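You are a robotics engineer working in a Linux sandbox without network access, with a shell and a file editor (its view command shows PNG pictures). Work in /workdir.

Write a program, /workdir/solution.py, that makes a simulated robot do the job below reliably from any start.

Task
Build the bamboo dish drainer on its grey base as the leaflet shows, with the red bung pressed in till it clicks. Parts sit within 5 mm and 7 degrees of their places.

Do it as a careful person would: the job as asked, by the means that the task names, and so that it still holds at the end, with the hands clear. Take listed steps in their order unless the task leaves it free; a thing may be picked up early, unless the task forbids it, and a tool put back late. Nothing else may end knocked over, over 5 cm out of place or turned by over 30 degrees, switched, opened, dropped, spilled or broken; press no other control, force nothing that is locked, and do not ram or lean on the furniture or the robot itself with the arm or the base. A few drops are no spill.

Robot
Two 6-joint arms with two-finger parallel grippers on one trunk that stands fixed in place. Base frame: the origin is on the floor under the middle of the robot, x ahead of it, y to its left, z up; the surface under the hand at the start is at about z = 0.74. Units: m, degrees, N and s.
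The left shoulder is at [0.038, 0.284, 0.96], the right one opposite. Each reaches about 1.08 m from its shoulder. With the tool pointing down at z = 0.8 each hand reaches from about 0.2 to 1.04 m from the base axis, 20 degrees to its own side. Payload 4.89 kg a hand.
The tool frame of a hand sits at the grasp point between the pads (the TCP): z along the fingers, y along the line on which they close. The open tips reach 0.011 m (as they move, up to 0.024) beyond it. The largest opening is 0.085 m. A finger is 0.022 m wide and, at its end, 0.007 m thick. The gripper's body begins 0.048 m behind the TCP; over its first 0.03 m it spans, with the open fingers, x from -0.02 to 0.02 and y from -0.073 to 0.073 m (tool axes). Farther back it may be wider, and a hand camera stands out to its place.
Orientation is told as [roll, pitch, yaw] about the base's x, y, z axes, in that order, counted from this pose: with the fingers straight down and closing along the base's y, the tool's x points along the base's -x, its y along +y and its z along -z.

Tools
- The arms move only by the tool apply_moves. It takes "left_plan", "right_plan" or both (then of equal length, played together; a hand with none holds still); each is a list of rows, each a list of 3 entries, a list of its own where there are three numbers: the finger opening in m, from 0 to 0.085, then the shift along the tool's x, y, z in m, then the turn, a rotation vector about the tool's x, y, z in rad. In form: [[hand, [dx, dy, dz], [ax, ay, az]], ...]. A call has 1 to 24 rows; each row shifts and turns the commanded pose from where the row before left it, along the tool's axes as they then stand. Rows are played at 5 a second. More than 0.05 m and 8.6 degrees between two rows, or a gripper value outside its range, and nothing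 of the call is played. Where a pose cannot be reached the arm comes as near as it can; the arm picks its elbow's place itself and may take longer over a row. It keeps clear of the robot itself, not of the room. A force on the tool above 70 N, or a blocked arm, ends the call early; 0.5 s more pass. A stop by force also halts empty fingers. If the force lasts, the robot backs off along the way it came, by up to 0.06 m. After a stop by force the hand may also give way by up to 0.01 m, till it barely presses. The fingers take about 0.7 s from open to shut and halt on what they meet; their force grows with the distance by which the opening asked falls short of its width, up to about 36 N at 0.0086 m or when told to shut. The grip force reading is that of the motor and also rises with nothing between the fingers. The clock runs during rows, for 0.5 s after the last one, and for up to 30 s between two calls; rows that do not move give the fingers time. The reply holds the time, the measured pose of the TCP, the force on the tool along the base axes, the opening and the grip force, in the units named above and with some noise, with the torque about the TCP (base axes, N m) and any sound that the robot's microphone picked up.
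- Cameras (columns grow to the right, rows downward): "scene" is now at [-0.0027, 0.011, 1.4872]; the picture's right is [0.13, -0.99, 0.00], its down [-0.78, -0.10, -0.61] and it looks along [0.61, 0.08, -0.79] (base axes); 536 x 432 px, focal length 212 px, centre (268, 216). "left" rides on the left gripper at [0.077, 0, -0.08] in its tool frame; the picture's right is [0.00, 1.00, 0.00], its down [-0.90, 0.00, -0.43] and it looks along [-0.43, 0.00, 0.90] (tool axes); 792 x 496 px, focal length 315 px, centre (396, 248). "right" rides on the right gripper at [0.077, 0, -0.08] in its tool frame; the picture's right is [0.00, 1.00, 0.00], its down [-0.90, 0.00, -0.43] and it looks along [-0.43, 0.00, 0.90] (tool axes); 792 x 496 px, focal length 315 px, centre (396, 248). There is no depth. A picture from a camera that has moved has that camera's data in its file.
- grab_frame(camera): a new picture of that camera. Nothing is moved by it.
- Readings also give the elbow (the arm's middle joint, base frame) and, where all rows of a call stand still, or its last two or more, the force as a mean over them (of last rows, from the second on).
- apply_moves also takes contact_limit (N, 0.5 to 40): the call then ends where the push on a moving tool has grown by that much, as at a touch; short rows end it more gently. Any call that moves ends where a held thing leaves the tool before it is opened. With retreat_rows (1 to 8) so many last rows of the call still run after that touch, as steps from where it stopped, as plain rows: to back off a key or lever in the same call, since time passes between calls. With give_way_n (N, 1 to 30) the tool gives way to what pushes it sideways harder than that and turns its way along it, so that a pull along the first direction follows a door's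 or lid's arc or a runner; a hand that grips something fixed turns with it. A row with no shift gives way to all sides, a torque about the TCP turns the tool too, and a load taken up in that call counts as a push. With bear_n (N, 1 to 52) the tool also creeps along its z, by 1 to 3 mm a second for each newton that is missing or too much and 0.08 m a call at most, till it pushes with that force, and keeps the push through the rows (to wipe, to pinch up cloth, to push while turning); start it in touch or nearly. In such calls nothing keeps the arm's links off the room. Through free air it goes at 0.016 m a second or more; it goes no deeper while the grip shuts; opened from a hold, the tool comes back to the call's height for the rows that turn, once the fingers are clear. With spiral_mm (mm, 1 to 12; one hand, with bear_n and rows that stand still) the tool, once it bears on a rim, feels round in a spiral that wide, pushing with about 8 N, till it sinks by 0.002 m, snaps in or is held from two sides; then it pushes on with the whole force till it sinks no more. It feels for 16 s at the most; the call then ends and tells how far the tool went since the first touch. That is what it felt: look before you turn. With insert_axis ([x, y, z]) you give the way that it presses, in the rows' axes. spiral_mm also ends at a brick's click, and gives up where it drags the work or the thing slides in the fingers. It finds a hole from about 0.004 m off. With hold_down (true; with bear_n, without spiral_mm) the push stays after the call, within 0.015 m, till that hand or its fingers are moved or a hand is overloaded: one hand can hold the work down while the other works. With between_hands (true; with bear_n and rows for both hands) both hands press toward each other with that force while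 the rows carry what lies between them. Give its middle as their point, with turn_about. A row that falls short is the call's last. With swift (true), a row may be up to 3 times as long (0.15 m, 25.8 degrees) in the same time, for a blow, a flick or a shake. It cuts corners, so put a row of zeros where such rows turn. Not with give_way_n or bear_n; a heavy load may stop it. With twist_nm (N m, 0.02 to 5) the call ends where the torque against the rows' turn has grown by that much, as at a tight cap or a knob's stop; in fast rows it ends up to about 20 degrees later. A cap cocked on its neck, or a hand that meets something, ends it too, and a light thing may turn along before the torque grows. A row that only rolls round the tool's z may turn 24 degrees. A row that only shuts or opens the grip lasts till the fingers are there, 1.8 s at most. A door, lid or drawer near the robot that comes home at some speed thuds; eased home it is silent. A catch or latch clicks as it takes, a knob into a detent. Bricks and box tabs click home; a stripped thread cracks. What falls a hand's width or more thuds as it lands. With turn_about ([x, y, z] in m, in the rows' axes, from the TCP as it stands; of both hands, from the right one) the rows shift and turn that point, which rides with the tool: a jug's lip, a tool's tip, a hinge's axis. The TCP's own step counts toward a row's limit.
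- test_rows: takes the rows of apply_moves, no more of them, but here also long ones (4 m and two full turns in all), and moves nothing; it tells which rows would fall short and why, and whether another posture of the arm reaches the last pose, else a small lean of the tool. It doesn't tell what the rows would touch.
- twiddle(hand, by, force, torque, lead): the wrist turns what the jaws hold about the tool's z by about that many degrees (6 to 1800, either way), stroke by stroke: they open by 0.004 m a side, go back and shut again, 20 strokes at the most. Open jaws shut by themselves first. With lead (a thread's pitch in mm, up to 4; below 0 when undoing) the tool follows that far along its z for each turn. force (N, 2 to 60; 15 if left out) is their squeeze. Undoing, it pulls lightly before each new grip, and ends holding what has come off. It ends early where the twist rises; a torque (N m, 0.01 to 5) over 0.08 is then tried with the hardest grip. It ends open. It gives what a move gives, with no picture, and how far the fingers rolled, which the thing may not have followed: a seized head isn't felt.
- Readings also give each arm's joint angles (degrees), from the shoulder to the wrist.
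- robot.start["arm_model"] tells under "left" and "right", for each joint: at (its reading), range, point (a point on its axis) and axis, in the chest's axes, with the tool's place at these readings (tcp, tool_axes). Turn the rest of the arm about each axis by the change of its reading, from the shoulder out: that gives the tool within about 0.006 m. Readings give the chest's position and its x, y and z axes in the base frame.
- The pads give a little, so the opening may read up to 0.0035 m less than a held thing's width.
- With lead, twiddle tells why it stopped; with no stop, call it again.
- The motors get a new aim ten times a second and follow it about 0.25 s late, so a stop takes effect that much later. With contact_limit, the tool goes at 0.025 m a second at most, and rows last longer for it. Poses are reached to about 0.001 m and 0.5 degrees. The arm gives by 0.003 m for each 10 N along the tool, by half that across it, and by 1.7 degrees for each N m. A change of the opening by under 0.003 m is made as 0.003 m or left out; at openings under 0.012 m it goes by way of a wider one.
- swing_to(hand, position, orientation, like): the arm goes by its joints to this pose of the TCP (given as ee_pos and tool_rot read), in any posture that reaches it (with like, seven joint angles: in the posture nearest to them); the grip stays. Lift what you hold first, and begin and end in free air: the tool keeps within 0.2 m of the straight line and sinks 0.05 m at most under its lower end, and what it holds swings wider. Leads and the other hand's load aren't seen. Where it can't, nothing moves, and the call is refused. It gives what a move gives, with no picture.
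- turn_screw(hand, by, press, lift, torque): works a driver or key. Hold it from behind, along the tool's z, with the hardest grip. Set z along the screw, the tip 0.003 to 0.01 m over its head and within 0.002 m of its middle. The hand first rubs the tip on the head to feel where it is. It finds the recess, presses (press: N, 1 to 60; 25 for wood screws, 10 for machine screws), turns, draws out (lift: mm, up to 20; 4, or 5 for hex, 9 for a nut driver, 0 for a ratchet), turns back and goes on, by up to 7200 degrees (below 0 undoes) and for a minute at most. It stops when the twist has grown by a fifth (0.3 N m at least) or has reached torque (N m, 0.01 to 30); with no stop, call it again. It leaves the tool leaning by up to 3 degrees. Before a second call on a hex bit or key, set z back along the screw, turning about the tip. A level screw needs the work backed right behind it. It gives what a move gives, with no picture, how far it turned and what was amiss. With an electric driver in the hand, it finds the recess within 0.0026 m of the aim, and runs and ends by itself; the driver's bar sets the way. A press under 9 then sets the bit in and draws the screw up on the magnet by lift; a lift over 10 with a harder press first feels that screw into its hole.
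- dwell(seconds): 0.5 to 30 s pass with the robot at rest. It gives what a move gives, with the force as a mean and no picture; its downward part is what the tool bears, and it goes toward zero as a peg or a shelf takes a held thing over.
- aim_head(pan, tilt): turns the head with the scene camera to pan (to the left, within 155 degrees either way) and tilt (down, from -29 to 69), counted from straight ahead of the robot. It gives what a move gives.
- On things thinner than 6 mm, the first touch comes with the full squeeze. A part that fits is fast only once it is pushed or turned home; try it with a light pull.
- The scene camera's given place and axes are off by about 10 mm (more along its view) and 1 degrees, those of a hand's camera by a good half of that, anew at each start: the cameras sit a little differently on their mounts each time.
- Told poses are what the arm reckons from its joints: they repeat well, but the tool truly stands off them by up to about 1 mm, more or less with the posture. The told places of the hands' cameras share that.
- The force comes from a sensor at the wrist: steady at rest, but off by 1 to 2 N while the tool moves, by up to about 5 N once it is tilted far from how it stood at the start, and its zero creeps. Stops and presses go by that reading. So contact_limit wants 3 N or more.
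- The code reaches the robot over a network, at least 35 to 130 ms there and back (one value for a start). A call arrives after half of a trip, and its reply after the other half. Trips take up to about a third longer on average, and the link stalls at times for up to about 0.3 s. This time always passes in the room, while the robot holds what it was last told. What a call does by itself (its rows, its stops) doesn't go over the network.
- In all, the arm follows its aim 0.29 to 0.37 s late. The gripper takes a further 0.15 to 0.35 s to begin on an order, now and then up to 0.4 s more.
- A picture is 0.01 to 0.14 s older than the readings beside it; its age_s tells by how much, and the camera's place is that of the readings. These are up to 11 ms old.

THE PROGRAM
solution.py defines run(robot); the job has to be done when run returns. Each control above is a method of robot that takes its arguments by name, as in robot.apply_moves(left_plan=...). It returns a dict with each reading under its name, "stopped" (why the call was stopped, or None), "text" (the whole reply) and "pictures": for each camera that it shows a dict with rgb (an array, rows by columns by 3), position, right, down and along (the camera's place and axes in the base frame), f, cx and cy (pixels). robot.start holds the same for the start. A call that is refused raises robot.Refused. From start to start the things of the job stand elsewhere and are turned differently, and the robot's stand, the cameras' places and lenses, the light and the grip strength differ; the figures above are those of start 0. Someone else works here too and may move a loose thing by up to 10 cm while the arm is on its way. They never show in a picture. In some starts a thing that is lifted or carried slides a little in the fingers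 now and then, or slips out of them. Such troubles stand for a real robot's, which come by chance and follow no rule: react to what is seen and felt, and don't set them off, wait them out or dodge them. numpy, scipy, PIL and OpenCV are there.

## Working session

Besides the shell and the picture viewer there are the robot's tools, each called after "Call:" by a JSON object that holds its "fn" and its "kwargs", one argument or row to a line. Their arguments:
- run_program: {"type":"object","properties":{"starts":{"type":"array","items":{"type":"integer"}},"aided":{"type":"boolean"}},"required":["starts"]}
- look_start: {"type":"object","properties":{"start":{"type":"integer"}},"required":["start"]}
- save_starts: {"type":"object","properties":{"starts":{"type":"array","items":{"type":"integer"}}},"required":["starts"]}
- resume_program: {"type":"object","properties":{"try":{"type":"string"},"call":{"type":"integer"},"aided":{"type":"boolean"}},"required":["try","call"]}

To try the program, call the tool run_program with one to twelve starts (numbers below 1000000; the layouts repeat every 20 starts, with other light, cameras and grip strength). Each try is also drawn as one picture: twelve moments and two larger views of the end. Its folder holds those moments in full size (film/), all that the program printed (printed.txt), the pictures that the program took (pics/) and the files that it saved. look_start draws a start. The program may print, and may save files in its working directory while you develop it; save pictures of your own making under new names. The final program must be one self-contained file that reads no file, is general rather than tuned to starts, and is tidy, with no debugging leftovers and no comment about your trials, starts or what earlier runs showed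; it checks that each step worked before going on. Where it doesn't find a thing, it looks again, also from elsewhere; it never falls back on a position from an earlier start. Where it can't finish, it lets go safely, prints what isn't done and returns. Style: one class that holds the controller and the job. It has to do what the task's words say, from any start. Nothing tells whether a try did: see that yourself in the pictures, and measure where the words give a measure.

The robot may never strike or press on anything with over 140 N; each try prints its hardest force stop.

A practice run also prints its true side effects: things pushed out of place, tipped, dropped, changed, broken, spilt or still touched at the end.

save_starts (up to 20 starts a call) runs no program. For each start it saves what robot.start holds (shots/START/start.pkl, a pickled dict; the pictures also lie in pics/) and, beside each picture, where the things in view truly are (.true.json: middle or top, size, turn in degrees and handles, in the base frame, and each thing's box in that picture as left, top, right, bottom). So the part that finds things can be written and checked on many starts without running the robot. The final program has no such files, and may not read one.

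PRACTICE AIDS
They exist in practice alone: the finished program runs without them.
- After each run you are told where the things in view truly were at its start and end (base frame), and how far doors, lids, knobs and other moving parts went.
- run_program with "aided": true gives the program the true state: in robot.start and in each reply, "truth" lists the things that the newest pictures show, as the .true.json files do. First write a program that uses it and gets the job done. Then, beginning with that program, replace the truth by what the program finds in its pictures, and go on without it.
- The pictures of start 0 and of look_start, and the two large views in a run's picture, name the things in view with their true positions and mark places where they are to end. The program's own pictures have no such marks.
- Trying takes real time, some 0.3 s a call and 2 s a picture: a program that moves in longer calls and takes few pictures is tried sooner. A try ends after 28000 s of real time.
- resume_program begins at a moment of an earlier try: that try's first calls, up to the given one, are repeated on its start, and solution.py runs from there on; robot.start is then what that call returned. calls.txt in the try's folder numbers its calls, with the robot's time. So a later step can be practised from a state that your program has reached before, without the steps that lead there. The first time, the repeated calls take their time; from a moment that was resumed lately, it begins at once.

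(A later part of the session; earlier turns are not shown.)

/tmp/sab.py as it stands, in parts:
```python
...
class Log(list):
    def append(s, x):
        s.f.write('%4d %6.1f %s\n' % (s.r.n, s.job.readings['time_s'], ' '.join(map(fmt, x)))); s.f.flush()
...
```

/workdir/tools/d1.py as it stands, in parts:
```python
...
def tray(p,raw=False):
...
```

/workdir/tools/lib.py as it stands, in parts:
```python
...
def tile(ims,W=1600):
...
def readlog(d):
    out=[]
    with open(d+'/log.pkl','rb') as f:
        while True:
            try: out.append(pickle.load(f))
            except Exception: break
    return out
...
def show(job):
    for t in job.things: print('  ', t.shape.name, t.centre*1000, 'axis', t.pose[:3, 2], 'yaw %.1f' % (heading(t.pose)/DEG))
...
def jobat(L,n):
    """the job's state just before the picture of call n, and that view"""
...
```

```bash
cd /workdir && cat src/f_plan.py src/g_work.py
```

```text
    # ------------------------------------------------------------ planning

    def occupant(self, place):
        """The thing that sits in a place, if any."""
        for thing in self.things:
            if thing.shape is place.shape:
                offset = pose_offset(thing.pose, thing.shape.aligned(self.tray.pose @ place.pose, thing.pose))
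                if (np.linalg.norm(offset[:3]) < 4.5 * MM and abs(offset[2]) < 3 * MM
                        and np.linalg.norm(offset[3:]) < 6 * DEG):
                    return thing
        return None

    def seat(self, place):
        """Where a part has to go to fit the notches or the hole that take it, as they stand now."""
        pose = self.tray.pose @ place.pose
        if place.shape not in JOINTS:
            return pose
        carrier, joints = JOINTS[place.shape]
        carriers = [self.occupant(other) for other in PLACES if other.shape is carrier]
        if not all(carriers):
            raise Mishap(f"a {carrier.name} is out of its place")
        points = np.vstack([carry_points(thing.pose, joints) for thing in carriers])
        points[:, 2] = pose[2, 3]
        across = abs((points - pose[:3, 3]) @ pose[:3, :3]) * (place.shape is not RAIL, 1, 0)
        points = points[across.max(1) < 0.012]
        way = unit(points[-1] - points[0]) if len(points) > 1 else pose[:3, 0]
        return make_pose(turn_between(pose[:3, 0], way * np.sign(way @ pose[:3, 0])) @ pose[:3, :3], points.mean(0))

    def stances(self, hand, poses, options):
        """For each grip of a thing in each pose: the tool's pose, and how awkward that is for the arm.

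        The cost is infinite where the arm can't take that pose or rise from it.
        """
        tools = np.reshape(poses, (-1, 4, 4)) @ np.array([grip.tool for grip in options])[:, None]
        costs = np.full(tools.shape[:2], np.inf)
        for grip, row, cost in zip(options, tools, costs):
            lean = angle_between(row[:, :3, 2], -EZ)
            lowest = (row[:, 2, :3] @ hand_hull(grip.width).corners.T).min(1) + row[:, 2, 3]
            keep = (lean < 68 * DEG) & (lowest > self.bench[2, 3] + MM)
            here, above = arm_posture(hand, row[keep]), arm_posture(hand, shifted(row[keep], 0.12 * EZ))
            room = self.arm_room(here.balls)
            strain = ((lean[keep] / (28 * DEG)) ** 2 + (here.roll / (130 * DEG)) ** 4
                      + np.maximum(above.span - 0.76, 0) / 0.02 + np.maximum(0.025 - room, 0) / 0.006)
            cost[keep] = np.where(here.possible & above.possible & (room > 0.006), strain, np.inf)
        return tools, costs + self.whim * RANDOM.random(costs.shape)

    def crowding(self, hand, tool, width, points):
        """What it costs to stand so near other things, and the best opening there."""
        shut = self.hand_room(tool, hand_hull(width), points)
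        best = np.inf, FULL_OPEN
        if shut < MM or self.arm_room(arm_posture(hand, tool).balls, points) < 0.006:
            return best
        for rank, margin in enumerate(MARGINS):
            opening = round(width + 2 * margin, 4)
            room = min(shut, self.hand_room(tool, hand_hull(opening), points))
            if room > MM and 0.7 * rank < best[0]:
                best = min(best, (0.7 * rank + 4 * max(1 - room / 0.007, 0) ** 2, opening))
        return best

    def plan(self, hand, thing, goals, options, goal_costs=0):
        """The easiest of the grips in options for bringing a thing to one of the goal poses, or None.

        Stances are checked for room only once they are the easiest ones left.
        """
        if thing.shape.is_round and thing is not self.held:
            thing.pose = thing.pose @ make_pose(turn(np.arctan2(thing.pose[2, 1], thing.pose[2, 0]) * EZ))
        starts = [thing.pose] if thing is self.held else thing.pose @ thing.shape.twins
        if thing is not self.held:
            options = list(itertools.compress(options, self.stances(hand, starts, options)[1].min(1) < np.inf))
        if not options:
            return None
        points = self.obstacles(hand, thing)
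        tools, costs = zip(*(self.stances(hand, poses, options) for poses in (starts, goals)))
        costs[0][:] = 0 if thing is self.held else costs[0] + [[grip.cost] for grip in options]
        costs[1][:] += goal_costs
        totals, openings, best = costs[0].min(1) + costs[1].min(1), {}, SimpleNamespace(cost=np.inf)
        while totals.min() < best.cost - len(openings) / 500 and len(openings) < 6000:
            row = totals.argmin()
            columns = [cost[row].argmin() for cost in costs]
            for end, column in enumerate(columns):
                if (end, row, column) not in openings and (end or thing is not self.held):
                    cost, openings[end, row, column] = self.crowding(
                        hand, tools[end][row, column], options[row].width, points)
                    costs[end][row, column] += cost
                    if cost == np.inf:
                        break
            totals[row] = costs[0][row].min() + costs[1][row].min()
            cost = costs[0][row, columns[0]] + costs[1][row, columns[1]]
            if cost < best.cost:
                best = SimpleNamespace(
                    cost=cost, hand=hand, thing=thing, grip=options[row], twin=thing.shape.twins[columns[0]],
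                    goal=goals[columns[1]], choice=columns[1], place=None,
                    openings=[openings.get((end, row, columns[end])) for end in (0, 1)])
        return best if best.cost < np.inf else None

    def easiest(self, things, goals, options, goal_costs=0):
        """The first plan for one of the things that is easy, or else the easiest, or None."""
        plans = []
        for thing in things:
            for hand in [self.hand] if self.held else self.hands_for(thing.centre):
                plan = self.plan(hand, thing, goals, options, goal_costs)
                if plan:
                    plan.cost += hand != self.hand
                    plans.append(plan)
                    if plan.cost < 2.5:
                        return plan
        return min(plans, key=lambda plan: plan.cost, default=None)

    def clearings(self, thing, rest):
        """Spots well away from all else where a thing could rest so, as poses on the ground, and their costs.

        A rail can also be laid across the feet, which leaves room for a finger under it.
        """
        shape, (x, y) = thing.shape, np.mgrid[AREA_X[0]:AREA_X[1]:42j, AREA_Y[0]:AREA_Y[1]:120j]
        grid = carry_points(self.bench, np.dstack([x, y, 0 * x]))
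        spots = grid[1:-1, 1:-1].reshape(-1, 3)
        spots[:, 2] = self.level(spots)
        edges = [carry_points(t.pose, t.shape.edges[0]) if t.shape in FLAT else t.points()
                 for t in self.things if t is not thing]
        tree = cKDTree(np.vstack(edges + [grid[0], grid[-1], grid[:, 0], grid[:, -1]])[:, :2])
        footprint = np.linspace(shape.low, shape.high, 9) * (EZ if shape.is_round else EX) @ rest.T
        aside = spots[:, 1] - self.tray.centre[1]
        found = []
        for rot in turn(np.outer(np.arange(0, 360, 15) * DEG, EZ)):
            room = tree.query((spots[:, None] + footprint @ rot.T)[..., :2])[0].min(1) - shape.high[1]
            cost = np.maximum(0.045 - room, 0) / 0.012 + 2 * abs(aside) + np.where(room < 0.008, np.inf, 0)
            for zone in (aside < -0.2, abs(aside) <= 0.2, aside > 0.2):
                spot = np.flatnonzero(zone)[cost[zone].argmin()]
                found.append((make_pose(rot, spots[spot]), cost[spot]))
        if shape is RAIL and all(self.occupant(place) for place in PLACES if place.shape is FOOT):
            found += [(pose, 2) for pose in self.tray.pose @ ACROSS_FEET @ RAIL.twins]
        return map(np.array, zip(*found))

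    def outlook(self, shape, poses):
        """How awkward it will be to set a part in from each of these poses."""
        place = next(place for place in self.open_places() + PLACES if place.shape is shape)
        options, best = firm_grips(shape), 20 + 8 * angle_between(poses[:, :3, 2], EZ)
        for hand in HANDS:
            taking = self.stances(hand, poses[:, None] @ shape.twins, options)[1].reshape(len(options), len(poses), -1)
            setting = self.stances(hand, self.tray.pose @ place.pose @ shape.twins, options)[1]
            best = np.minimum(best, (taking.min(2).T + setting.min(1) + [grip.cost for grip in options]).min(1))
        return best

    def plan_staging(self, thing, options):
        """A plan that puts a thing down so that it is as easy as can be to set in from there, or None.

        It may be let go some degrees askew or some mm high, and then rights itself.
        """
        shape, found = thing.shape, []
        for rest in shape.rests:
            upright = rest is shape.rests[0]
            wobbly = upright and shape in (PEG, POST)
            grounds, costs = self.clearings(thing, rest)
            resting = grounds @ shape.on_ground(rest)
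            costs = costs + self.outlook(shape, resting) + 3 * wobbly
            for (tilt, drop), flip in itertools.product(SLACKS[:1] if wobbly else SLACKS, (0, np.pi)):
                pose = shifted(shape.on_ground(turn(tilt * DEG * shape.tipping_axis) @ rest), drop * MM * EZ)
                if abs(tilt) < 15 or upright:
                    found.append((grounds @ pose @ make_pose(turn(flip * EZ)),
                                  costs + (abs(tilt) / 10 + drop / 4) ** 2, resting))
        goals, costs, resting = (np.concatenate(column) for column in zip(*found))
        plan = self.easiest([thing], goals, options, costs)
        if plan:
            plan.resting = resting[plan.choice]
        return plan

    def plan_filling(self, place):
        """A plan that sets a part into the place, or else one that brings a part nearer to that."""
        shape, seated = place.shape, [self.occupant(other) for other in PLACES]
        loose = sorted((t for t in self.things if t.shape is shape and t not in seated), key=lambda t: t.centre[0])
        loose = [thing for thing in loose if self.on_tray(thing)] or loose
        if not loose:
            raise Mishap(f"no {shape.name} is to be found")
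        plan = self.easiest(loose, self.seat(place) @ shape.twins, firm_grips(shape))
        if plan:
            plan.place = place
            return plan
        for thing in loose:
            plan = self.plan_staging(thing, grips(shape))
            if plan:
                return plan
        self.leads.append(loose[0].centre)
        raise Mishap(f"there is no way to grip a {shape.name}")

    def plan_riddance(self, place):
        """A plan that sets the held thing into the place, or else one that puts it down."""
        held = self.held
        options = [SimpleNamespace(tool=invert(held.pose), width=held.grip.width, cost=0)]
        if place and place.shape is held.shape and held.grip.firm:
            plan = self.easiest([held], self.seat(place) @ held.shape.twins, options)
            if plan:
                plan.place = place
                return plan
        plan = self.plan_staging(held, options)
        if not plan:
            raise Mishap(f"there is nowhere to put the {held.shape.name}")
        return plan

    # ------------------------------------------------------------ picking and placing

    def above(self, tool, thing):
        """The tool's pose, drawn back till the fingers are clear of the thing."""
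        rise = thing.points()[:, 2].max() - tool[2, 3] + 0.04
        return shifted(tool, np.clip(rise, 0.03, 0.12) * way_out(tool))

    def pick(self, plan):
        thing, grip = plan.thing, plan.grip
        self.use(plan.hand)
        self.openings[self.hand] = plan.openings[0]
        self.travel(self.above(thing.pose @ plan.twin @ grip.tool, thing))
        self.review([self.look()], [thing])
        if thing not in self.things:
            raise Mishap(f"the {thing.shape.name} is no longer where it was")
        tool = thing.pose @ plan.twin @ grip.tool
        self.glide([self.above(tool, thing), tool], contact_limit=6)
        self.set_opening(0)
        if not -3.5 * MM < self.gap - grip.width < 2.5 * MM:
            self.leads.append(thing.centre)
            self.set_opening(plan.openings[0])
            raise Mishap(f"the fingers have missed the {thing.shape.name}")
        self.things.remove(thing)
        miss = carry_points(invert(self.tool()), tool[:3, 3]) * (1, 0, 1)
        self.held, thing.grip, thing.pose = thing, grip, shifted(invert(grip.tool), miss)
        self.glide([shifted(self.aim, 0.02 * EZ)], contact_limit=15)

    def check_grip(self, view):
        """Measures how the held thing sits in the fingers. If it has slid, that is most likely downward."""
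        held, looks = self.held, [(view, view.hand_boxes, view.tool)]
        down = -way_out(view.tool) @ view.tool[:3, :3]
        fits = {slide: fit_pose(held.shape, shifted(held.pose, slide * down), looks, GRIPPED) for slide in SLIDES}
        fit = fits[max(fits, key=lambda slide: fits[slide].proof - 2 * fits[slide].strain - 3 * (slide != 0))]
        if fit.share < 0.8:
            swung = seek_pose(held.shape, held.pose, looks, SWUNG, 6000)
            fit = swung if swung.share > fit.share + 0.15 else fit
        DBG.append(("grip", held.shape.name, fit.share, fit.support, fit.count, pose_offset(fit.pose, held.pose)))
        if fit.share > 0.4:
            held.pose = fit.pose

    def tool_for(self, goal):
        """The pose of the tool, near its present one, that puts the held thing at the goal."""
        return self.held.shape.aligned(goal, self.aim @ self.held.pose) @ invert(self.held.pose)

    def press(self, seated, force, way=(), beyond=4 * MM):
        """Follows the way, then pushes straight down with about that force at most.

        Returns how far the tool stays above the pose seated.
        """
        start = way[-1] if way else self.aim
        drop = start[2, 3] - seated[2, 3] + beyond
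        stroke = [shifted(start, -share ** 1.5 * drop * EZ) for share in np.arange(1, 13) / 12]
        self.move([*way, *stroke], contact_limit=force)
        DBG.append(("press", force, pose_offset(self.tool(), seated), self.readings[self.hand + "_force"], self.readings.get("heard", ""), self.readings["stopped"]))
        return self.tool()[2, 3] - seated[2, 3]

    def tap_in(self, place, chances, doubt):
        """Presses the held part down where the way in is likeliest; tells whether it came to bear at home.

        chances, one for each of OFFSETS, fall around a miss and rise on the side to which a rim's
        chamfer pushes. The rim may be higher than thought by doubt.
        """
        seated, unloaded = self.tool_for(self.seat(place)), self.force
        offset = OFFSETS[(CATCH @ chances).argmax()]
        start = shifted(seated, offset + (place.depth + 2.5 * MM + doubt) * EZ)
        DBG.append(("aim", offset))
        height = self.press(seated, 7, [shifted(start, (self.aim - start)[2, 3] * EZ), start, start], LEEWAY)
        if HOME < height < place.depth + MM + doubt:
            height = self.press(seated, 10)
        if place.shape is BUNG:
            if height < place.depth - 0.3 * MM + doubt and not self.clicked:
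                height = self.press(seated, 32, beyond=0.011)
            if self.clicked or height < 0:
                return True
        elif MM - LEEWAY < height < place.depth / 2:
            if height > HOME:
                self.press(seated, 16)
            return True
        miss, push = (OFFSETS - (self.tool() - seated)[:3, 3])[:, :2], (self.force - unloaded)[:2]
        if np.linalg.norm(push) > 1.8 and height < place.depth + MM:
            chances *= np.exp(np.clip(miss @ unit(push) / (0.6 * MM), -2, 1))
        else:
            chances *= 1 - 0.8 * np.exp(-(np.linalg.norm(miss, axis=1) / (0.75 * MM)) ** 4)
        return False

    def line_up(self, place):
        """Measures the held part and its seat, and again from over the seat if that is further off than thought."""
        for _ in range(3):
            view = self.look()
            self.check_grip(view)
            carrier = JOINTS.get(place.shape, [TRAY])[0]
            near = self.things_near(self.seat(place)[:3, 3], 0.11 if place.shape is RAIL else 0.03)
            self.review([view], [thing for thing in near if thing.shape is carrier])
            if self.leads:
                raise Mishap(f"things have moved around the place of the {place.name}")
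            seated = self.tool_for(self.seat(place))
            offset = pose_offset(seated, view.tool)
            if np.linalg.norm(offset[:2]) < 3 * MM and np.linalg.norm(offset[3:]) < 2 * DEG:
                return
            self.glide([shifted(seated, max(-offset[2], place.depth + 0.015) * EZ)], rest=2, step=0.01)

    def set_in(self, plan):
        """Sets the held part into its place, measuring anew from another height after each miss."""
        place, chances = plan.place, 1 / (1 + dot(OFFSETS, OFFSETS) / (1.3 * MM) ** 2) ** 2
        self.travel(shifted(plan.goal @ invert(self.held.pose), (place.depth + HOVERS[0]) * EZ))
        for attempt, hover in enumerate(HOVERS[1:]):
            self.line_up(place)
            if self.tap_in(place, chances, attempt * 0.3 * MM):
                self.let_go(plan.openings[1], self.seat(place))
                if not self.occupant(place):
                    raise Mishap(f"the {place.name} doesn't sit in its place")
                return
            rise = (self.tool_for(self.seat(place)) - self.aim)[2, 3] + place.depth + hover
            self.glide([shifted(self.aim, max(rise, 0.005) * EZ)], rest=2, step=0.006)
        self.leads.append(self.seat(place)[:3, 3])
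        raise Mishap(f"the {place.name} doesn't go in")

    def set_down(self, plan):
        """Puts the held thing down at a clearing."""
        self.travel(shifted(plan.goal @ invert(self.held.pose), 0.025 * EZ))
        self.check_grip(self.look())
        tool = self.tool_for(plan.goal)
        self.press(tool, 3, [shifted(tool, 0.006 * EZ)], beyond=MM)
        self.let_go(plan.openings[1], plan.resting)

    def let_go(self, opening, expected):
        """Opens the fingers, draws the hand back and looks where the thing has come to rest."""
        thing, self.held = self.held, None
        thing.pose = thing.shape.aligned(expected, self.tool() @ thing.pose)
        self.things.append(thing)
        if self.aim[2, 3] < self.tool()[2, 3] - 2 * MM:
            self.move([self.tool()])
        self.set_opening(opening)
        self.glide([self.above(self.aim, thing)], rest=2, step=0.012)
        self.review([self.look()], [thing])

    # ------------------------------------------------------------ the whole job

    def fill(self, place, anew):
        """Takes one step toward filling a place. A held thing is put down if it isn't for there, or if anew."""
        if self.held:
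            plan = self.plan_riddance(None if anew else place)
        else:
            plan = self.plan_filling(place)
        DBG.append(("plan", plan))
        if not self.held:
            self.pick(plan)
        (self.set_in if plan.place else self.set_down)(plan)

    def back_off(self):
        """Draws the hand back from where something went amiss: upward, or else toward its parking place."""
        with contextlib.suppress(Mishap, self.robot.Refused):
            for way in (way_out(self.aim), unit(PARKED[self.hand] - self.aim[:3, 3])):
                if not self.move([shifted(self.aim, 0.05 * way)], rest=2, step=0.012):
                    break
            if self.held:
                self.check_grip(self.look())

    def attempt(self, step, *arguments):
        """Takes a step and tells whether it worked; if not, it says why and backs off."""
        try:
            step(*arguments)
        except (Mishap, self.robot.Refused) as mishap:
            print("Trouble:", mishap)
            DBG.append(("TROUBLE", str(mishap)))
            self.back_off()
            return False
        return True

    def open_places(self):
        return [place for place in PLACES if not self.occupant(place)]

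    def assemble(self):
        """Fills the places in their order, till a last look finds them all filled or one has had all its tries."""
        tries, worked = collections.Counter(), False
        while max(tries.values(), default=0) < MOST_TRIES:
            if self.leads or not worked:
                self.attempt(self.find_everything)
            place = next(iter(self.open_places()), None)
            name = place.name if place else "last look"
            self.whim = tries[name]
            tries[name] += 1
            if place:
                worked = self.attempt(self.fill, place, tries[name] % 3 == 0)
            else:
                worked = self.attempt(self.survey, self.tray.centre, 0.4)
                if worked and not self.open_places():
                    return

    def lower_and_open(self):
        """Lets the held thing go on whatever is right below it."""
        self.move([shifted(self.aim, (self.bench - self.aim)[2, 3] * EZ)], contact_limit=4)
        if self.held:
            self.let_go(self.gap + 0.008, self.tool() @ self.held.pose)

    def withdraw(self):
        """Puts down what is still held, and takes both hands clear."""
        if self.held:
            self.attempt(self.fill, None, True)
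        if self.held:
            self.attempt(self.lower_and_open)
        for hand in (self.hand, OTHER[self.hand]):
            self.hand = hand
            self.attempt(self.park)

    def build(self):
        for self.whim in range(4):
            if self.attempt(self.find_tray) and self.attempt(self.calibrate_cameras):
                self.assemble()
                break
        if self.tray:
            self.withdraw()
        undone = ", ".join(place.name for place in self.open_places())
        print(f"Not in place: {undone}." if undone else "The drainer is built.")
```

```bash
cd /workdir && ls tools && cat tools/z_dev.py tools/z_full.py tools/z_sab.py tools/lib.py tools/t_lying.py tools/ed.py tools/summ.py
```

```text
a_core_old.py
ba.py
ba2.py
base.py
calls.py
cams.py
d1.py
d2.py
dbg.sh
dims.py
ed.py
exp1.py
good_010.py
good_011.py
gripset.py
lib.py
m1.py
m2.py
m3.py
m4.py
meas.py
mk.sh
ov.py
pk2png.py
pp.py
rv.py
sheet.py
summ.py
t_disc.py
t_lying.py
t_plan.py
t_survey.py
z_dev.py
z_full.py
z_sab.py
z_survey.py
zoom.py


# ---- development wrapper
import pickle, time, traceback
np.set_printoptions(precision=2, suppress=True, linewidth=200)
class Recorder:
    def __init__(s, r):
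        s._r = r; s.start = r.start; s.Refused = r.Refused; s.f = open('log.pkl', 'wb'); s.n = 0; s.dump('start', {}, r.start)
    def dump(s, name, kw, rep):
        rep = dict(rep); rep['pictures'] = {k: dict(p, rgb=cv2.imencode('.png', np.asarray(p['rgb']))[1]) for k, p in rep.get('pictures', {}).items()}
        pickle.dump((name, kw, rep), s.f); s.f.flush()
    def __getattr__(s, name):
        def call(**kw):
            rep = getattr(s._r, name)(**kw); s.n += 1; s.dump(name, kw, dict(rep, snap=snapshot(s.job)) if name == 'grab_frame' else rep); return rep
        return call
def md(d): return np.r_[d[:3]*1000, d[3:]/DEG]
def show(job):
    for t in job.things: print('  ', t.shape.name, t.centre*1000, 'axis', t.pose[:3, 2], 'yaw %.1f' % (heading(t.pose)/DEG))
def snapshot(job):
    return dict(things=[(t.shape.name, t.pose.copy()) for t in job.things], held=(job.held.shape.name, job.held.pose.copy()) if job.held else None,
                mounts={h: m.copy() for h, m in job.mounts.items()}, told=job.told, bench=job.bench, hand=job.hand)
def fmt(x):
    if isinstance(x, np.ndarray) and x.shape == (6,): return str(md(x))
    if isinstance(x, np.ndarray) and x.shape == (3,): return str(x*1000)
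    if isinstance(x, np.ndarray) and x.shape == (4, 4): return str(x[:3, 3]*1000) + str(x[:3, 2])
    if isinstance(x, float): return '%.2f' % x
    if isinstance(x, SimpleNamespace) and hasattr(x, 'grip'):
        t0 = x.thing.pose @ x.twin @ x.grip.tool if x.thing is not DBG.job.held else DBG.job.aim; t1 = x.goal @ x.grip.tool
        f = lambda t: 'lean %2.0f roll %4.0f' % (angle_between(t[:3, 2], -EZ)/DEG, arm_posture(x.hand, t).roll/DEG)
        return '%s %s %s c%.1f w%.0f open %s at %s | %s | %s' % (x.place.name if x.place else 'STAGE ' + x.thing.shape.name, x.hand, '', x.cost, x.grip.width*1000, [round((o or 0)*1000) for o in x.openings], x.thing.centre*1000, f(t0), f(t1))
    return str(x)
class Log(list):
    def append(s, x):
        s.f.write('%4d %6.1f %s\n' % (s.r.n, s.job.readings['time_s'], ' '.join(map(fmt, x)))); s.f.flush()
def run(robot):
    global DBG
    r = Recorder(robot); r.job = job = DrainerBuilder(r)
    DBG = Log(); DBG.f = open('dbg.txt', 'w'); DBG.r = r; DBG.job = job
    try: job.build()
    except Exception: traceback.print_exc()
    print('calls', r.n, 't', job.readings['time_s'])
    pickle.dump(([(t.shape.name, t.pose) for t in job.things], job.mounts, job.bench), open('state.pkl', 'wb'))

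_travel = DrainerBuilder.travel
def travel(self, target, descend=True):
    if not hasattr(self, 'sab'):
        rng = np.random.default_rng(int(abs(sum(self.robot.start['left_ee_pos']) + sum(self.robot.start['right_ee_pos'])) * 1e4) + SALT)
        self.sab = {}
        for group in GROUPS:
            name = group[rng.integers(len(group))]
            self.sab[name, int(rng.integers({'peg': 10, 'post': 2, 'foot': 2, 'rail': 2}.get(name, 1))) + 1] = rng.uniform(-.15, 1)
        self.carried = collections.Counter(); self.last = None
    if self.held and self.held is not self.last:
        self.last = self.held; self.carried[self.held.shape.name] += 1
        share = self.sab.pop((self.held.shape.name, self.carried[self.held.shape.name]), None)
        if share is not None:
            across = self.route(target)
            if share > 0: self.glide([across[0], *across[1:int(share * len(across)) + 1]])
            DBG.append(('SAB', self.held.shape.name, float(share), (self.tool() @ self.held.pose)[:3, 3] - self.bench[:3, 3]))
            self.robot.apply_moves(**{self.hand + '_plan': [[min(self.gap + .012, .085), [0, 0, 0], [0, 0, 0]]] * 3})
            self.move([], rest=4)
    _travel(self, target, descend)
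DrainerBuilder.travel = travel
SALT = 0
GROUPS = (('bung', 'foot', 'rail'), ('peg', 'peg', 'post', 'cup'))
import glob,pickle,sys,time,json,os
_src=''.join(open(f).read() for f in sorted(glob.glob('/workdir/src/[a-y]_*.py')))
open('/tmp/_sol.py','w').write(_src)
exec(compile(_src,'/tmp/_sol.py','exec'))
np.set_printoptions(precision=2,suppress=True,linewidth=200)
def campose(p): return make_pose(Rotation.from_matrix(np.c_[p['right'],p['down'],p['along']]).as_matrix(),p['position'])
def toolof(st,h): return make_pose(Rotation.from_euler('xyz',st[h+'_tool_rot'],degrees=True).as_matrix()@TOOL_DOWN,st[h+'_ee_pos'])
def md(d): return np.r_[d[:3]*1000,d[3:]/DEG]
def draw(v,items,s=2,crop=True,pad=12):
    """items: (shape,pose,boxes,carrier)"""
    S=[(Sighting(sh,p,v,b,c),p) for sh,p,b,c in items]; S=[x for x in S if len(x[0].points)]
    lo,hi=np.array([0,0]),np.array(v.rgb.shape[1::-1])
    if crop and S:
        uv=np.vstack([v.project(carry_points(g.carrier@p,g.points)) for g,p in S]); lo=np.maximum(uv.min(0)-pad,0).astype(int); hi=(uv.max(0)+pad).astype(int)
    im=cv2.resize(np.clip(255*(v.rgb[lo[1]:hi[1],lo[0]:hi[0],::-1]/255)**.8,0,255).astype('u1'),None,fx=s,fy=s,interpolation=cv2.INTER_CUBIC)
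    for g,p in S:
        m,w,_,_=g.measure(p,1.5)
        for q,mi,wi in zip(v.project(carry_points(g.carrier@p,g.points)),m,w):
            c=(255,0,0) if wi<.3 else (0,255,0) if abs(mi)<.8 else (0,0,255)
            x,y=((q-lo+.5)*s-.5).round().astype(int); k=2 if s>1.5 else 1; im[max(y,0):y+k,max(x,0):x+k]=c
    return np.ascontiguousarray(im[::-1,::-1] if v.hand else im)
def tile(ims,W=1600):
    rows=[];cur=[];w=0
    for im in ims:
        im=im[:,:W]
        if w+im.shape[1]>W: rows.append(cur);cur=[];w=0
        cur.append(im);w+=im.shape[1]
    rows.append(cur); out=[]
    for r in rows:
        h=max(i.shape[0] for i in r); x=np.hstack([np.pad(i,((0,h-i.shape[0]),(0,0),(0,0))) for i in r]); out.append(np.pad(x,((0,0),(0,W-x.shape[1]),(0,0))))
    return np.vstack(out)
def label(im,t): cv2.putText(im,str(t),(2,14),0,.5,(0,255,255),2); return im
def readlog(d):
    out=[]
    with open(d+'/log.pkl','rb') as f:
        while True:
            try: out.append(pickle.load(f))
            except Exception: break
    return out
def decode(rep):
    rep=dict(rep); rep['pictures']={k:dict(p,rgb=cv2.imdecode(p['rgb'],1)) for k,p in rep.get('pictures',{}).items()}; return rep
class Done(Exception): pass
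class Replay:
    class Refused(Exception): pass
    def __init__(s,d): s.log=readlog(d); s.start=decode(s.log[0][2]); s.n=0
    def __getattr__(s,name):
        def call(**kw):
            s.n+=1
            if s.n>=len(s.log): raise Done()
            if s.log[s.n][0]!=name: raise Done('diverged %d %s %s'%(s.n,name,s.log[s.n][0]))
            return decode(s.log[s.n][2])
        return call
def show(job):
    for t in job.things: print('  ', t.shape.name, t.centre*1000, 'axis', t.pose[:3, 2], 'yaw %.1f' % (heading(t.pose)/DEG))
SHAPES={s.name:s for s in STOCK}
def jobat(L,n):
    """the job's state just before the picture of call n, and that view"""
    rep=decode(L[n][2]); sn=rep['snap']; m=n
    while 'time_s' not in L[m][2] or L[m][0]=='grab_frame': m-=1
    job=DrainerBuilder(SimpleNamespace(start=decode(L[0][2]))); job.readings=L[m][2]
    job.mounts,job.told,job.bench,job.hand=sn['mounts'],sn['told'],sn['bench'],sn['hand']
    job.aims={h:job.tool(h) for h in HANDS}
    job.things=[Thing(SHAPES[a],p.copy()) for a,p in sn['things']]; job.tray=job.things[0]
    job.held=Thing(SHAPES[sn['held'][0]],sn['held'][1].copy()) if sn['held'] else None
    job.robot=SimpleNamespace(grab_frame=lambda camera: rep)
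    return job,job.look()
def gripset(keep=lambda g: True, part=None):
    G=[g for g in pickle.load(open('/tmp/gripset.pkl','rb')) if keep(g)]
    for g in G if part is None else G[part::2]:
        yield dict(g,v=View(dict(g['pic'],rgb=cv2.imdecode(g['pic']['rgb'],1)),g['mount'],g['hand'],g['tool'],g['gap']))
exec(open('/workdir/tools/lib.py').read())
def desc(p):
    t0=p.thing.pose@p.twin@p.grip.tool; t1=p.goal@p.grip.tool
    f=lambda t:'lean %2.0f roll %4.0f'%(angle_between(t[:3,2],-EZ)/DEG,arm_posture(p.hand,t).roll/DEG)
    return '%s %-5s c%.1f gc%.1f open %s | %s | %s'%('set  ' if p.place else 'STAGE',p.hand,p.cost,p.grip.cost,[round(o*1000) for o in p.openings],f(t0),f(t1))
run,n,shape,pname=sys.argv[1],int(sys.argv[2]),SHAPES[sys.argv[3]],sys.argv[4]
L=readlog('runs/'+run); rng=np.random.default_rng(int(sys.argv[5]) if len(sys.argv)>5 else 0)
while 'snap' not in L[n][2]: n-=1
for k in range(10):
    job,v=jobat(L,n); job.held=None
    pl=next(p for p in PLACES if p.name==pname); o=job.occupant(pl)
    seated=[job.occupant(p) for p in PLACES]
    job.things=[t for t in job.things if t is not o and (t.shape is not shape or t in seated)]
    while True:
        xy=carry_points(job.bench,(rng.uniform(-.2,.12),rng.uniform(-.45,.45),0)); xy[2]=job.level(xy[None])[0]
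        t=Thing(shape,make_pose(turn(rng.uniform(0,6.3)*EZ),xy)@shape.on_ground(shape.rests[1+k%(len(shape.rests)-1)]))
        P=t.points(); O=np.vstack([x.points(.003) for x in job.things]); O=O[O[:,2]>xy[2]+2*MM]
        if cKDTree(O).query(P)[0].min()>.003 and np.ptp(job.level(P))<1e-6: break
    job.things.append(t); print('at',(t.centre-job.bench[:3,3])*1000,t.pose[:3,2])
    for _ in range(4):
        t0=time.time()
        try: p=job.plan_filling(pl)
        except Mishap as e: print('    ',e); break
        print('    ',desc(p),'%.1fs'%(time.time()-t0), '' if p.place else ((p.goal[:3,3]-job.tray.centre)*1000,p.resting[:3,2]))
        if p.place: break
        t.pose=p.resting; job.hand=p.hand
A,B,C,D,E,F,G=['/workdir/src/'+x for x in ('a_core.py','b_things.py','c_hand.py','d_sight.py','e_job.py','f_plan.py','g_work.py')]
def sub(f,a,b,n=1):
    s=open(f).read(); assert s.count(a)>=1,(f,a); assert n==0 or s.count(a)==1,('many',a); open(f,'w').write(s.replace(a,b))
def between(f,a,b,new):
    s=open(f).read(); i=s.index(a); j=s.index(b,i) if b else len(s); open(f,'w').write(s[:i]+new+s[j:])
import sys,glob,collections
for d in sorted(glob.glob('/workdir/runs/%s_start*'%sys.argv[1]),key=lambda s:int(s.split('start')[1])):
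    cur=None; taps=collections.Counter(); out=[]; snap=False; slides=[]
    for l in open(d+'/dbg.txt'):
        w=l.replace('[',' ').replace(']',' ').split()
        if w[2]=='plan':
            cur=' '.join(w[3:w.index('left') if 'left' in w else w.index('right')])
            if cur.startswith('STAGE'): out.append(w[0]+':'+cur)
        if w[2]=='aim': taps[cur]+=1
        if w[2]=='TROUBLE': out.append(w[0]+':!'+' '.join(w[3:])[:60])
        if w[2]=='SAB': out.append(w[0]+':'+' '.join(w[2:]))
        if 'snap' in w: snap=True
        if w[2]=='grip' and (abs(float(w[9]))>1.6 or abs(float(w[7]))>1.6 or float(w[4])<.6): slides.append('%s:%s(%s,%s,%s|%s)'%(w[0],w[3],w[7],w[9],w[11],w[4]))
    print(d.split('start')[1],'snap' if snap else 'NO SNAP',{k:v for k,v in taps.items() if v>1},out,' '.join(slides))
```

```bash
cd /workdir && cat tools/dbg.sh; grep -n "TROUBLE" runs/014_start105/dbg.txt; awk '$1>=185 && $1<=345' runs/014_start105/dbg.txt | cut -c1-170 | head -120
```

```text
#!/bin/bash
# usage: dbg.sh run from to
awk -v a=${2:-0} -v b=${3:-99999} '$1>=a && $1<=b' /workdir/runs/$1/dbg.txt | sed -e 's/stopped in row \([0-9]*\).*changed by.*/STOP\1/' -e 's/  */ /g' -e 's/\[ /[/g' | cut -c1-170
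40:  49  146.5 TROUBLE the bung has left the fingers
59:  76  206.5 TROUBLE the foot has left the fingers
75:  96  245.5 TROUBLE the foot is no longer where it was
99: 131  321.2 TROUBLE the rail has left the fingers
193: 280  666.2 TROUBLE stopped in row 2 (right hand): the force on the tool changed by as much as was asked; the commanded pose now lies on the row's line, as far along as the tool got
213: 305  721.0 TROUBLE the peg has left the fingers
261: 357  824.4 TROUBLE the far post doesn't go in
 185  472.4 press 10 [-0.09 -0.1  -0.89 -0.14 -0.21  0.2 ] [-0.4, 0.0, 7.4]  None
 189  476.6 review rail 1.00 1.00 385 [-0.06 -0.57 -0.35 -0.11  0.    0.14]
 189  476.6 plan far peg 1 right  c0.6 w12 open [26, 26] at [ 595.65 -149.34  798.78] | lean 15 roll  -23 | lean 15 roll    8
 191  482.9 review peg 1.00 1.00 84 [-0.15 -0.42  0.23 -0.07  0.23  0.  ]
 196  492.6 grip peg 0.86 0.83 78 [-0.28 -0.06  0.25  0.06 -0.18 -0.01]
 196  492.6 review rail 1.00 1.00 276 [-0.84 -0.22 -0.2  -0.07  0.05  0.36]
 196  492.6 aim [0. 0. 0.]
 197  497.1 press 7 [ 0.25  0.65  0.04  0.05 -0.19  0.05] [1.3, 0.2, 2.0]  stopped in row 15 (right hand): the force on the tool changed by as much as was asked; the comm
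 200  500.6 review peg 0.78 0.57 82 [-0.22 -0.15  0.17  0.2  -0.03  0.  ]
 200  500.6 plan far peg 2 right  c0.6 w12 open [26, 26] at [ 603.51 -198.8   798.76] | lean 15 roll  -23 | lean 15 roll   25
 202  505.2 review peg 0.99 0.95 85 [-0.25 -0.33  0.2  -0.15  0.2   0.  ]
 207  515.5 grip peg 0.92 0.85 78 [-0.11 -0.01  0.06 -0.01 -0.13  0.  ]
 207  515.5 review rail 1.00 1.00 228 [-0.09 -0.46 -0.05 -0.02 -0.02  0.02]
 207  515.5 aim [0. 0. 0.]
 208  520.1 press 7 [ 0.67  0.22 -0.05  0.22 -0.08 -0.02] [1.5, 1.4, 1.7]  stopped in row 15 (right hand): the force on the tool changed by as much as was asked; the comm
 211  523.4 review peg 0.93 0.81 82 [-0.13 -0.55  0.11  0.44  0.08 -0.  ]
 211  523.4 plan far peg 3 right  c0.6 w12 open [26, 26] at [ 611.48 -248.29  798.71] | lean 15 roll  -24 | lean 15 roll   27
 213  528.6 review peg 1.00 1.00 84 [-0.44 -0.3   0.2  -0.04  0.23  0.  ]
 218  539.9 grip peg 0.87 0.79 80 [ 0.08  0.07  0.16 -0.09 -0.03  0.03]
 218  539.9 review rail 1.00 1.00 224 [-0.17  0.17 -0.01  0.04 -0.01  0.03]
 218  539.9 aim [0. 0. 0.]
 219  544.4 press 7 [ 0.19 -0.35 -0.29  0.23  0.13  0.01] [0.8, 1.2, 2.4]  stopped in row 15 (right hand): the force on the tool changed by as much as was asked; the comm
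 222  547.7 review peg 0.88 0.77 82 [-0.48 -0.3   0.04  0.45 -0.07 -0.  ]
 222  547.7 plan far peg 4 right  c0.0 w12 open [26, 26] at [ 619.57 -298.03  798.59] | lean  1 roll   -2 | lean  0 roll   28
 224  552.5 review peg 0.99 0.96 85 [-1.18 -0.03  0.33 -0.01  0.45  0.  ]
 229  563.0 grip peg 0.88 0.78 72 [ 0.29  0.08 -0.13 -0.07  0.09  0.  ]
 229  563.0 review rail 0.98 0.85 151 [-0.43 -0.02  0.15 -0.03 -0.07 -0.01]
 229  563.0 aim [0. 0. 0.]
 230  567.6 press 7 [ 0.26  0.5  -0.02 -0.13 -0.05  0.08] [0.2, 0.6, 0.2]  stopped in row 15 (right hand): the force on the tool changed by as much as was asked; the comm
 233  570.9 review peg 0.81 0.65 83 [-0.03 -0.24  0.11  0.08  0.09  0.  ]
 233  570.9 plan far peg 5 right  c0.0 w12 open [26, 26] at [ 643.06 -141.57  800.05] | lean  1 roll    1 | lean  0 roll   30
 235  574.7 review peg 0.96 0.90 84 [-0.03 -1.27 -1.11 -0.54  0.49  0.  ]
 240  584.2 grip peg 0.84 0.71 72 [-0.15  0.13 -0.25 -0.04 -0.15 -0.  ]
 240  584.2 review rail 1.00 1.00 104 [-0.18 -0.16  0.13  0.08  0.03  0.05]
 240  584.2 aim [0. 0. 0.]
 241  588.7 press 7 [ 0.65  0.45  0.16  0.39 -0.03 -0.19] [-0.1, 1.1, 1.1]  stopped in row 15 (right hand): the force on the tool changed by as much as was asked; the com
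 244  592.0 review peg 0.93 0.88 82 [ 0.1  -0.59  0.03  0.08  0.13 -0.  ]
 244  592.0 plan near peg 1 right  c0.3 w12 open [26, 26] at [ 650.3  -191.22  796.72] | lean  1 roll   -1 | lean  0 roll    4
 246  596.0 review peg 0.99 0.93 85 [ 0.44 -1.24  2.25 -0.06 -0.46  0.  ]
 251  605.5 grip peg 0.75 0.66 72 [-0.2   0.11 -0.06 -0.12 -0.24 -0.  ]
 251  605.5 review rail 1.00 1.00 357 [-0.15  0.17  0.23  0.08 -0.02  0.01]
 251  605.5 aim [0. 0. 0.]
 252  610.2 press 7 [-0.04 -0.21 -0.01  0.07 -0.11  0.07] [0.1, 1.2, 0.7]  stopped in row 15 (right hand): the force on the tool changed by as much as was asked; the comm
 255  613.4 review peg 0.75 0.61 82 [ 0.04 -0.46  0.18  0.15 -0.08  0.  ]
 255  613.4 plan near peg 2 right  c0.0 w12 open [26, 26] at [ 657.92 -240.6   797.15] | lean  1 roll    1 | lean  0 roll   20
 257  618.2 review peg 1.00 1.00 85 [ 0.31 -0.93  1.81 -0.31 -0.47 -0.  ]
 262  628.7 grip peg 0.84 0.70 73 [-0.11  0.06 -0.29 -0.04 -0.24 -0.  ]
 262  628.7 review rail 1.00 1.00 197 [-0.28 -0.27  0.1   0.08 -0.01  0.04]
 262  628.7 aim [0. 0. 0.]
 263  633.2 press 7 [ 0.01  0.26  0.14  0.19 -0.15  0.07] [0.5, 1.6, 0.9]  stopped in row 15 (right hand): the force on the tool changed by as much as was asked; the comm
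 266  636.5 review peg 0.77 0.52 82 [-0.4  -0.21  0.14 -0.06 -0.14  0.  ]
 266  636.5 plan near peg 3 right  c0.0 w12 open [26, 26] at [ 665.83 -290.33  798.27] | lean  0 roll   -2 | lean  0 roll   22
 268  641.4 review peg 0.98 0.96 84 [-0.24 -0.48  0.73  0.19  0.12 -0.  ]
 273  651.2 grip peg 0.84 0.72 72 [-0.11  0.   -0.24  0.13 -0.39  0.  ]
 273  651.2 review rail 1.00 1.00 170 [-0.44 -0.25 -0.19 -0.09 -0.   -0.05]
 273  651.2 aim [0. 0. 0.]
 274  655.8 press 7 [ 0.24  0.44  0.38  0.33 -0.19 -0.02] [0.3, 0.8, 0.9]  stopped in row 15 (right hand): the force on the tool changed by as much as was asked; the comm
 277  659.0 review peg 0.92 0.77 82 [ 0.26 -0.22  0.13 -0.09  0.2  -0.  ]
 277  659.0 plan near peg 4 right  c0.0 w12 open [26, 26] at [ 690.27 -134.49  810.16] | lean  0 roll   39 | lean  0 roll   24
 279  663.0 review peg 0.88 0.26 80 [  8.09 -22.4   -1.13   7.31   0.39  -0.06]
 280  666.2 TROUBLE stopped in row 2 (right hand): the force on the tool changed by as much as was asked; the commanded pose now lies on the row's line, as far along as t
 287  679.8 review base 0.80 0.73 1657 [-0.6  -0.96 -0.    0.    0.    0.05]
 287  679.8 review peg 0.57 0.38 164 [ 13.74 -18.78   0.38   4.99   3.87   0.26]
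 287  679.8 review peg 0.94 0.76 195 [8.75 5.59 0.73 5.57 1.51 0.01]
 287  679.8 review post 0.67 0.14 293 [ 3.38  1.88 -0.4   4.89  0.1  -0.04]
 287  679.8 review rack 0.19 0.11 1432 [ 0.17 -1.01  0.   -0.   -0.    0.43]
 287  679.8 review post 0.77 0.40 388 [15.88  3.99  1.19  7.43  2.06 -0.02]
 287  679.8 rack 0.71 1469 [ 607.59 -250.23  740.16][-0. -0.  1.] right
 287  679.8 peg 0.91 250 [ 717.18 -279.24  797.5 ][ 0.01 -0.09  1.  ] right
 287  679.8 post 0.87 253 [ 717.09 -325.09  821.06][-0.    0.01  1.  ] right
 287  679.8 plan near peg 4 right  c0.3 w12 open [26, 26] at [ 714.71 -227.76  797.75] | lean  6 roll   58 | lean  0 roll    9
 289  686.2 review peg 1.00 1.00 82 [-0.36  0.16  0.09 -0.48  0.22  0.03]
 294  697.0 grip peg 0.84 0.74 71 [-0.6   0.01 -0.57  0.06 -0.1   0.  ]
 294  697.0 review rail 0.96 0.89 278 [ 0.85  1.27  0.05 -0.01 -0.03  0.02]
 294  697.0 aim [0. 0. 0.]
 295  701.6 press 7 [ 0.31  0.32 -0.91  0.13 -0.14 -0.15] [0.3, 0.7, 1.4]  stopped in row 15 (right hand): the force on the tool changed by as much as was asked; the comm
 298  704.8 review peg 0.99 0.98 82 [ 0.09 -0.24 -0.01  0.28  0.   -0.  ]
 298  704.8 plan near peg 5 right  c0.1 w12 open [26, 26] at [ 717.18 -279.24  797.5 ] | lean  5 roll  -70 | lean  0 roll   26
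 300  710.9 review peg 1.00 1.00 83 [-0.24  0.61  0.11  0.43  0.58  0.03]
 303  716.5 SAB peg -0.07 [  87.25 -386.12   77.55]
 305  721.0 TROUBLE the peg has left the fingers
 312  731.8 review post 0.86 0.53 288 [-0.13  0.52  0.05 -0.15  0.05  0.01]
 312  731.8 review rack 0.69 0.61 1345 [ 0.13 -0.32 -0.    0.   -0.    0.08]
 312  731.8 review post 0.89 0.75 314 [-1.03  2.21 -0.08  0.19  0.13  0.  ]
 312  731.8 peg 0.98 221 [ 718.82 -276.02  797.94][ 0.08 -0.1   0.99] right
 312  731.8 plan near peg 5 right  c0.3 w12 open [26, 26] at [ 718.82 -276.02  797.94] | lean  7 roll   70 | lean  0 roll   26
 319  745.5 grip peg 0.86 0.77 70 [ 0.14  0.17 -0.59 -0.09  0.84  0.  ]
 319  745.5 review rail 1.00 1.00 99 [-0.    0.13  0.22  0.07  0.02 -0.14]
 319  745.5 aim [0. 0. 0.]
 320  750.1 press 7 [ 0.51  0.24 -0.65  0.15 -0.07 -0.15] [0.1, 1.8, 0.8]  stopped in row 15 (right hand): the force on the tool changed by as much as was asked; the comm
 323  753.5 review peg 0.94 0.89 82 [ 0.05 -0.42 -0.07  0.27  0.13 -0.  ]
 323  753.5 plan far post right  c0.1 w17 open [31, 31] at [ 713.74 -179.3   814.22] | lean  8 roll   -7 | lean  0 roll    2
 325  758.7 review post 0.86 0.28 97 [ 0.37 -0.63  0.   -0.05  0.48  0.04]
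 330  767.8 grip post 0.85 0.22 122 [-0.56 -0.06 -3.31  0.05 -0.96  0.  ]
 330  767.8 review rail 0.99 0.95 204 [ 0.45  1.11  0.01 -0.07 -0.   -0.09]
 330  767.8 aim [0. 0. 0.]
 331  771.8 press 7 [ 0.87  0.01 10.07 -0.01  0.07 -0.34] [0.4, 0.9, -0.2]  stopped in row 12 (right hand): the force on the tool changed by as much as was asked; the com
 332  774.1 press 10 [ 0.87  0.21  9.97 -0.01  0.07 -0.34] [0.7, 0.7, 0.7]  stopped in row 8 (right hand): the force on the tool changed by as much as was asked; the comm
 334  777.0 grip post 0.84 0.34 122 [ 0.58  0.08 -3.07 -0.08  0.64 -0.  ]
 334  777.0 review rail 0.98 0.90 191 [-0.18 -0.07 -0.02  0.03 -0.    0.01]
 334  777.0 aim [-0.25  0.    0.  ]
 335  781.6 press 7 [ 0.46  0.4  12.74 -0.19  0.13 -0.23] [0.6, 0.8, 0.4]  stopped in row 12 (right hand): the force on the tool changed by as much as was asked; the comm
 336  783.7 press 10 [ 0.36  0.6  12.74 -0.19  0.13 -0.23] [0.5, 0.7, 1.4]  stopped in row 8 (right hand): the force on the tool changed by as much as was asked; the comm
 338  785.4 grip post 0.84 0.53 122 [ 0.37  0.05 -0.18 -0.04  0.47  0.  ]
 338  785.4 review rail 0.98 0.96 194 [-0.07  0.11  0.02 -0.   -0.   -0.05]
 338  785.4 aim [-0.25 -0.25  0.  ]
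 339  788.7 press 7 [-0.43 -0.42 13.21  0.15 -0.17 -0.16] [0.8, 0.4, 0.9]  stopped in row 11 (right hand): the force on the tool changed by as much as was asked; the comm
 340  790.8 press 10 [ 0.37  0.18 13.01  0.2  -0.26 -0.16] [0.7, 0.6, 0.9]  stopped in row 8 (right hand): the force on the tool changed by as much as was asked; the comm
 342  793.1 grip post 0.92 0.81 122 [ 0.48  0.02 -1.71 -0.03  0.99  0.  ]
 342  793.1 review rail 0.99 0.95 202 [ 0.29  0.13 -0.01 -0.02  0.   -0.01]
 342  793.1 aim [-0.5  -0.25  0.  ]
 343  796.9 press 7 [-0.39 -0.52 14.92 -0.24  0.16 -0.11] [0.3, 0.4, 0.6]  stopped in row 10 (right hand): the force on the tool changed by as much as was asked; the comm
 344  798.9 press 10 [-0.09 -0.32 14.82 -0.24  0.16 -0.11] [0.7, 0.8, 0.4]  stopped in row 7 (right hand): the force on the tool changed by as much as was asked; the comm
```

```bash
cd /workdir && ls /tmp/gripset.pkl; cat tools/gripset.py; tools/dbg.sh 014_start106 40 140 | grep -v review | head -50; cat tools/ov.py
```

```text
/tmp/gripset.pkl
exec(open('/workdir/tools/lib.py').read())
out=[]
for d in sorted(glob.glob('runs/01[0-9]_start*')):
    L=readlog(d); last=None
    lines=[l.split() for l in open(d+'/dbg.txt')]
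    prev=None
    for l in lines:
        if l[2]=='plan': prev='first'
        if l[2]=='grip':
            n=int(l[0]); rep=L[n][2]
            if 'snap' not in rep or not rep['snap']['held']: continue
            job,v=jobat(L,n)
            out.append(dict(run=d[5:].replace('_start','s'),n=n,first=prev=='first',shape=job.held.shape.name,pose=job.held.pose,pic=rep['pictures'][job.hand],mount=v.mount,hand=v.hand,tool=v.tool,gap=v.gap)); prev=None
pickle.dump(out,open('/tmp/gripset.pkl','wb')); print(len(out), collections.Counter((o['shape'],o['first']) for o in out))
 42 126.7 plan foot 1 left c1.0 w18 open [32, 32] at [676.94 319.1 760.12] | lean 0 roll -7 | lean 0 roll 11
 49 144.3 SAB foot 0.48 [-30. 243.33 69.02]
 51 148.1 TROUBLE the foot has left the fingers
 58 160.6 foot 0.87 889 [686.77 195.88 750.2 ][0. -1. -0.01] left
 58 160.6 plan foot 1 left c0.4 w18 open [32, 32] at [692.12 258.42 760.29] | lean 0 roll -15 | lean 0 roll 11
 65 177.2 grip foot 0.95 0.88 196 [-0.19 0.01 0.3 0.07 -0.06 0.42]
 65 177.2 aim [0. 0. 0.]
 66 181.6 press 7 [0.26 0.19 -0.27 -0.06 -0.09 0.07] [-0.5, 0.2, 0.9] STOP15
 69 184.7 TROUBLE there is no way to grip a foot
 76 203.7 TROUBLE there is no way to grip a foot
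 83 225.2 TROUBLE there is no way to grip a foot
 91 248.1 TROUBLE there is no way to grip a foot
 98 268.3 TROUBLE there is no way to grip a foot
 106 291.5 TROUBLE there is no way to grip a foot
 113 312.0 TROUBLE there is no way to grip a foot
 120 333.7 TROUBLE there is no way to grip a foot
 127 353.8 TROUBLE there is no way to grip a foot
 134 375.4 TROUBLE there is no way to grip a foot
# ov.py run:call ... : overlay of the held thing, or of the last thing let go
exec(open('/workdir/tools/lib.py').read())
ims=[]; LL={}
for a in sys.argv[1:]:
    r,n=a.split(':'); r=r.replace('s','_start'); L=LL.setdefault(r,None) or readlog('runs/'+r); LL[r]=L; job,v=jobat(L,int(n))
    if job.held: t=job.held; lk=[(v,v.hand_boxes,v.tool)]; f=fit_pose(t.shape,t.pose,lk,GRIPPED); it=[(t.shape,f.pose,v.hand_boxes,v.tool)]
    else: t=job.things[-1]; lk=job.looks([v],t); f=fit_pose(t.shape,t.pose,lk,SETTLED*freedom(t.shape),job.at_rest(t)); it=[(t.shape,f.pose,lk[0][1],np.eye(4))]
    im=draw(v,it,s=3,pad=25); k=min(1,520/im.shape[0],500/im.shape[1])
    ims.append(label(np.ascontiguousarray(cv2.resize(im,None,fx=k,fy=k,interpolation=cv2.INTER_AREA)),a[1:]+' %.2f'%f.support))
cv2.imwrite('v/b.png',tile(ims,1600))
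```

```bash
cd /workdir && ls runs/014_start106/pics | sed -n 1,40p | tr '\n' ' '; cat > /tmp/x.py <<'E'
exec(open('/workdir/tools/lib.py').read())
L=readlog('runs/014_start106'); ims=[]
for n in range(70,77):
    if 'snap' in L[n][2]:
        job,v=jobat(L,n); ims.append(np.ascontiguousarray(np.clip(v.rgb[::-1,::-1,::-1],0,255).astype('u1')))
show(job); print(job.tray.centre)
cv2.imwrite('v/b.png',tile(ims[:2],1600))
E
python3 /tmp/x.py
```

```text
000_left.json 000_left.png 000_right.json 000_right.png 000_scene.json 000_scene.png 001_scene.json 001_scene.png 005_right.json 005_right.png 007_right.json 007_right.png 010_right.json 010_right.png 014_left.json 014_left.png 017_left.json 017_left.png 019_left.json 019_left.png 022_left.json 022_left.png 024_left.json 024_left.png 027_left.json 027_left.png 031_right.json 031_right.png 034_right.json 034_right.png 036_right.json 036_right.png 039_right.json 039_right.png 045_right.json 045_right.png 054_right.json 054_right.png 058_left.json 058_left.png    base [728.02   7.44 740.12] axis [0. 0. 1.] yaw -0.4
   mat [699.18 343.73 740.17] axis [-0. -0.  1.] yaw 176.4
   rail [701.19 369.8  761.42] axis [ 0. -0.  1.] yaw 176.5
   rail [704.36 421.62 761.24] axis [ 0. -0.  1.] yaw 176.5
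   rack [ 695.05 -312.53  740.1 ] axis [-0.  0.  1.] yaw -3.5
   post [ 796.34 -393.89  823.12] axis [0. 0. 1.] yaw 7.2
   post [ 806.25 -243.77  823.12] axis [-0. -0.  1.] yaw -4.3
   peg [ 706.82 -288.23  798.92] axis [-0.  0.  1.] yaw -2.9
   peg [ 802.88 -293.91  798.92] axis [-0. -0.  1.] yaw -4.8
   peg [ 754.94 -291.1   798.92] axis [-0.  0.  1.] yaw -6.4
   peg [ 758.32 -240.89  798.92] axis [-0.  0.  1.] yaw 3.6
   peg [ 710.22 -237.97  798.92] axis [-0. -0.  1.] yaw -0.5
   peg [ 703.53 -338.3   798.92] axis [0. 0. 1.] yaw -6.5
   peg [ 751.56 -341.15  798.92] axis [0. 0. 1.] yaw -3.4
   peg [ 748.36 -391.13  798.92] axis [0. 0. 1.] yaw -7.9
   peg [ 799.58 -343.98  798.92] axis [-0. -0.  1.] yaw -1.3
   peg [ 700.5  -388.24  798.92] axis [-0.  0.  1.] yaw 4.4
   cup [ 587.3  -353.59  796.42] axis [-0. -0.  1.] yaw 1.0
   bung [ 677.35 -124.99  754.76] axis [0. 0. 1.] yaw 29.4
   foot [686.77 195.88 750.2 ] axis [ 0.   -1.   -0.01] yaw 0.2
   foot [729.19 147.72 757.89] axis [0. 0. 1.] yaw -0.3
[0.73 0.01 0.74]
```

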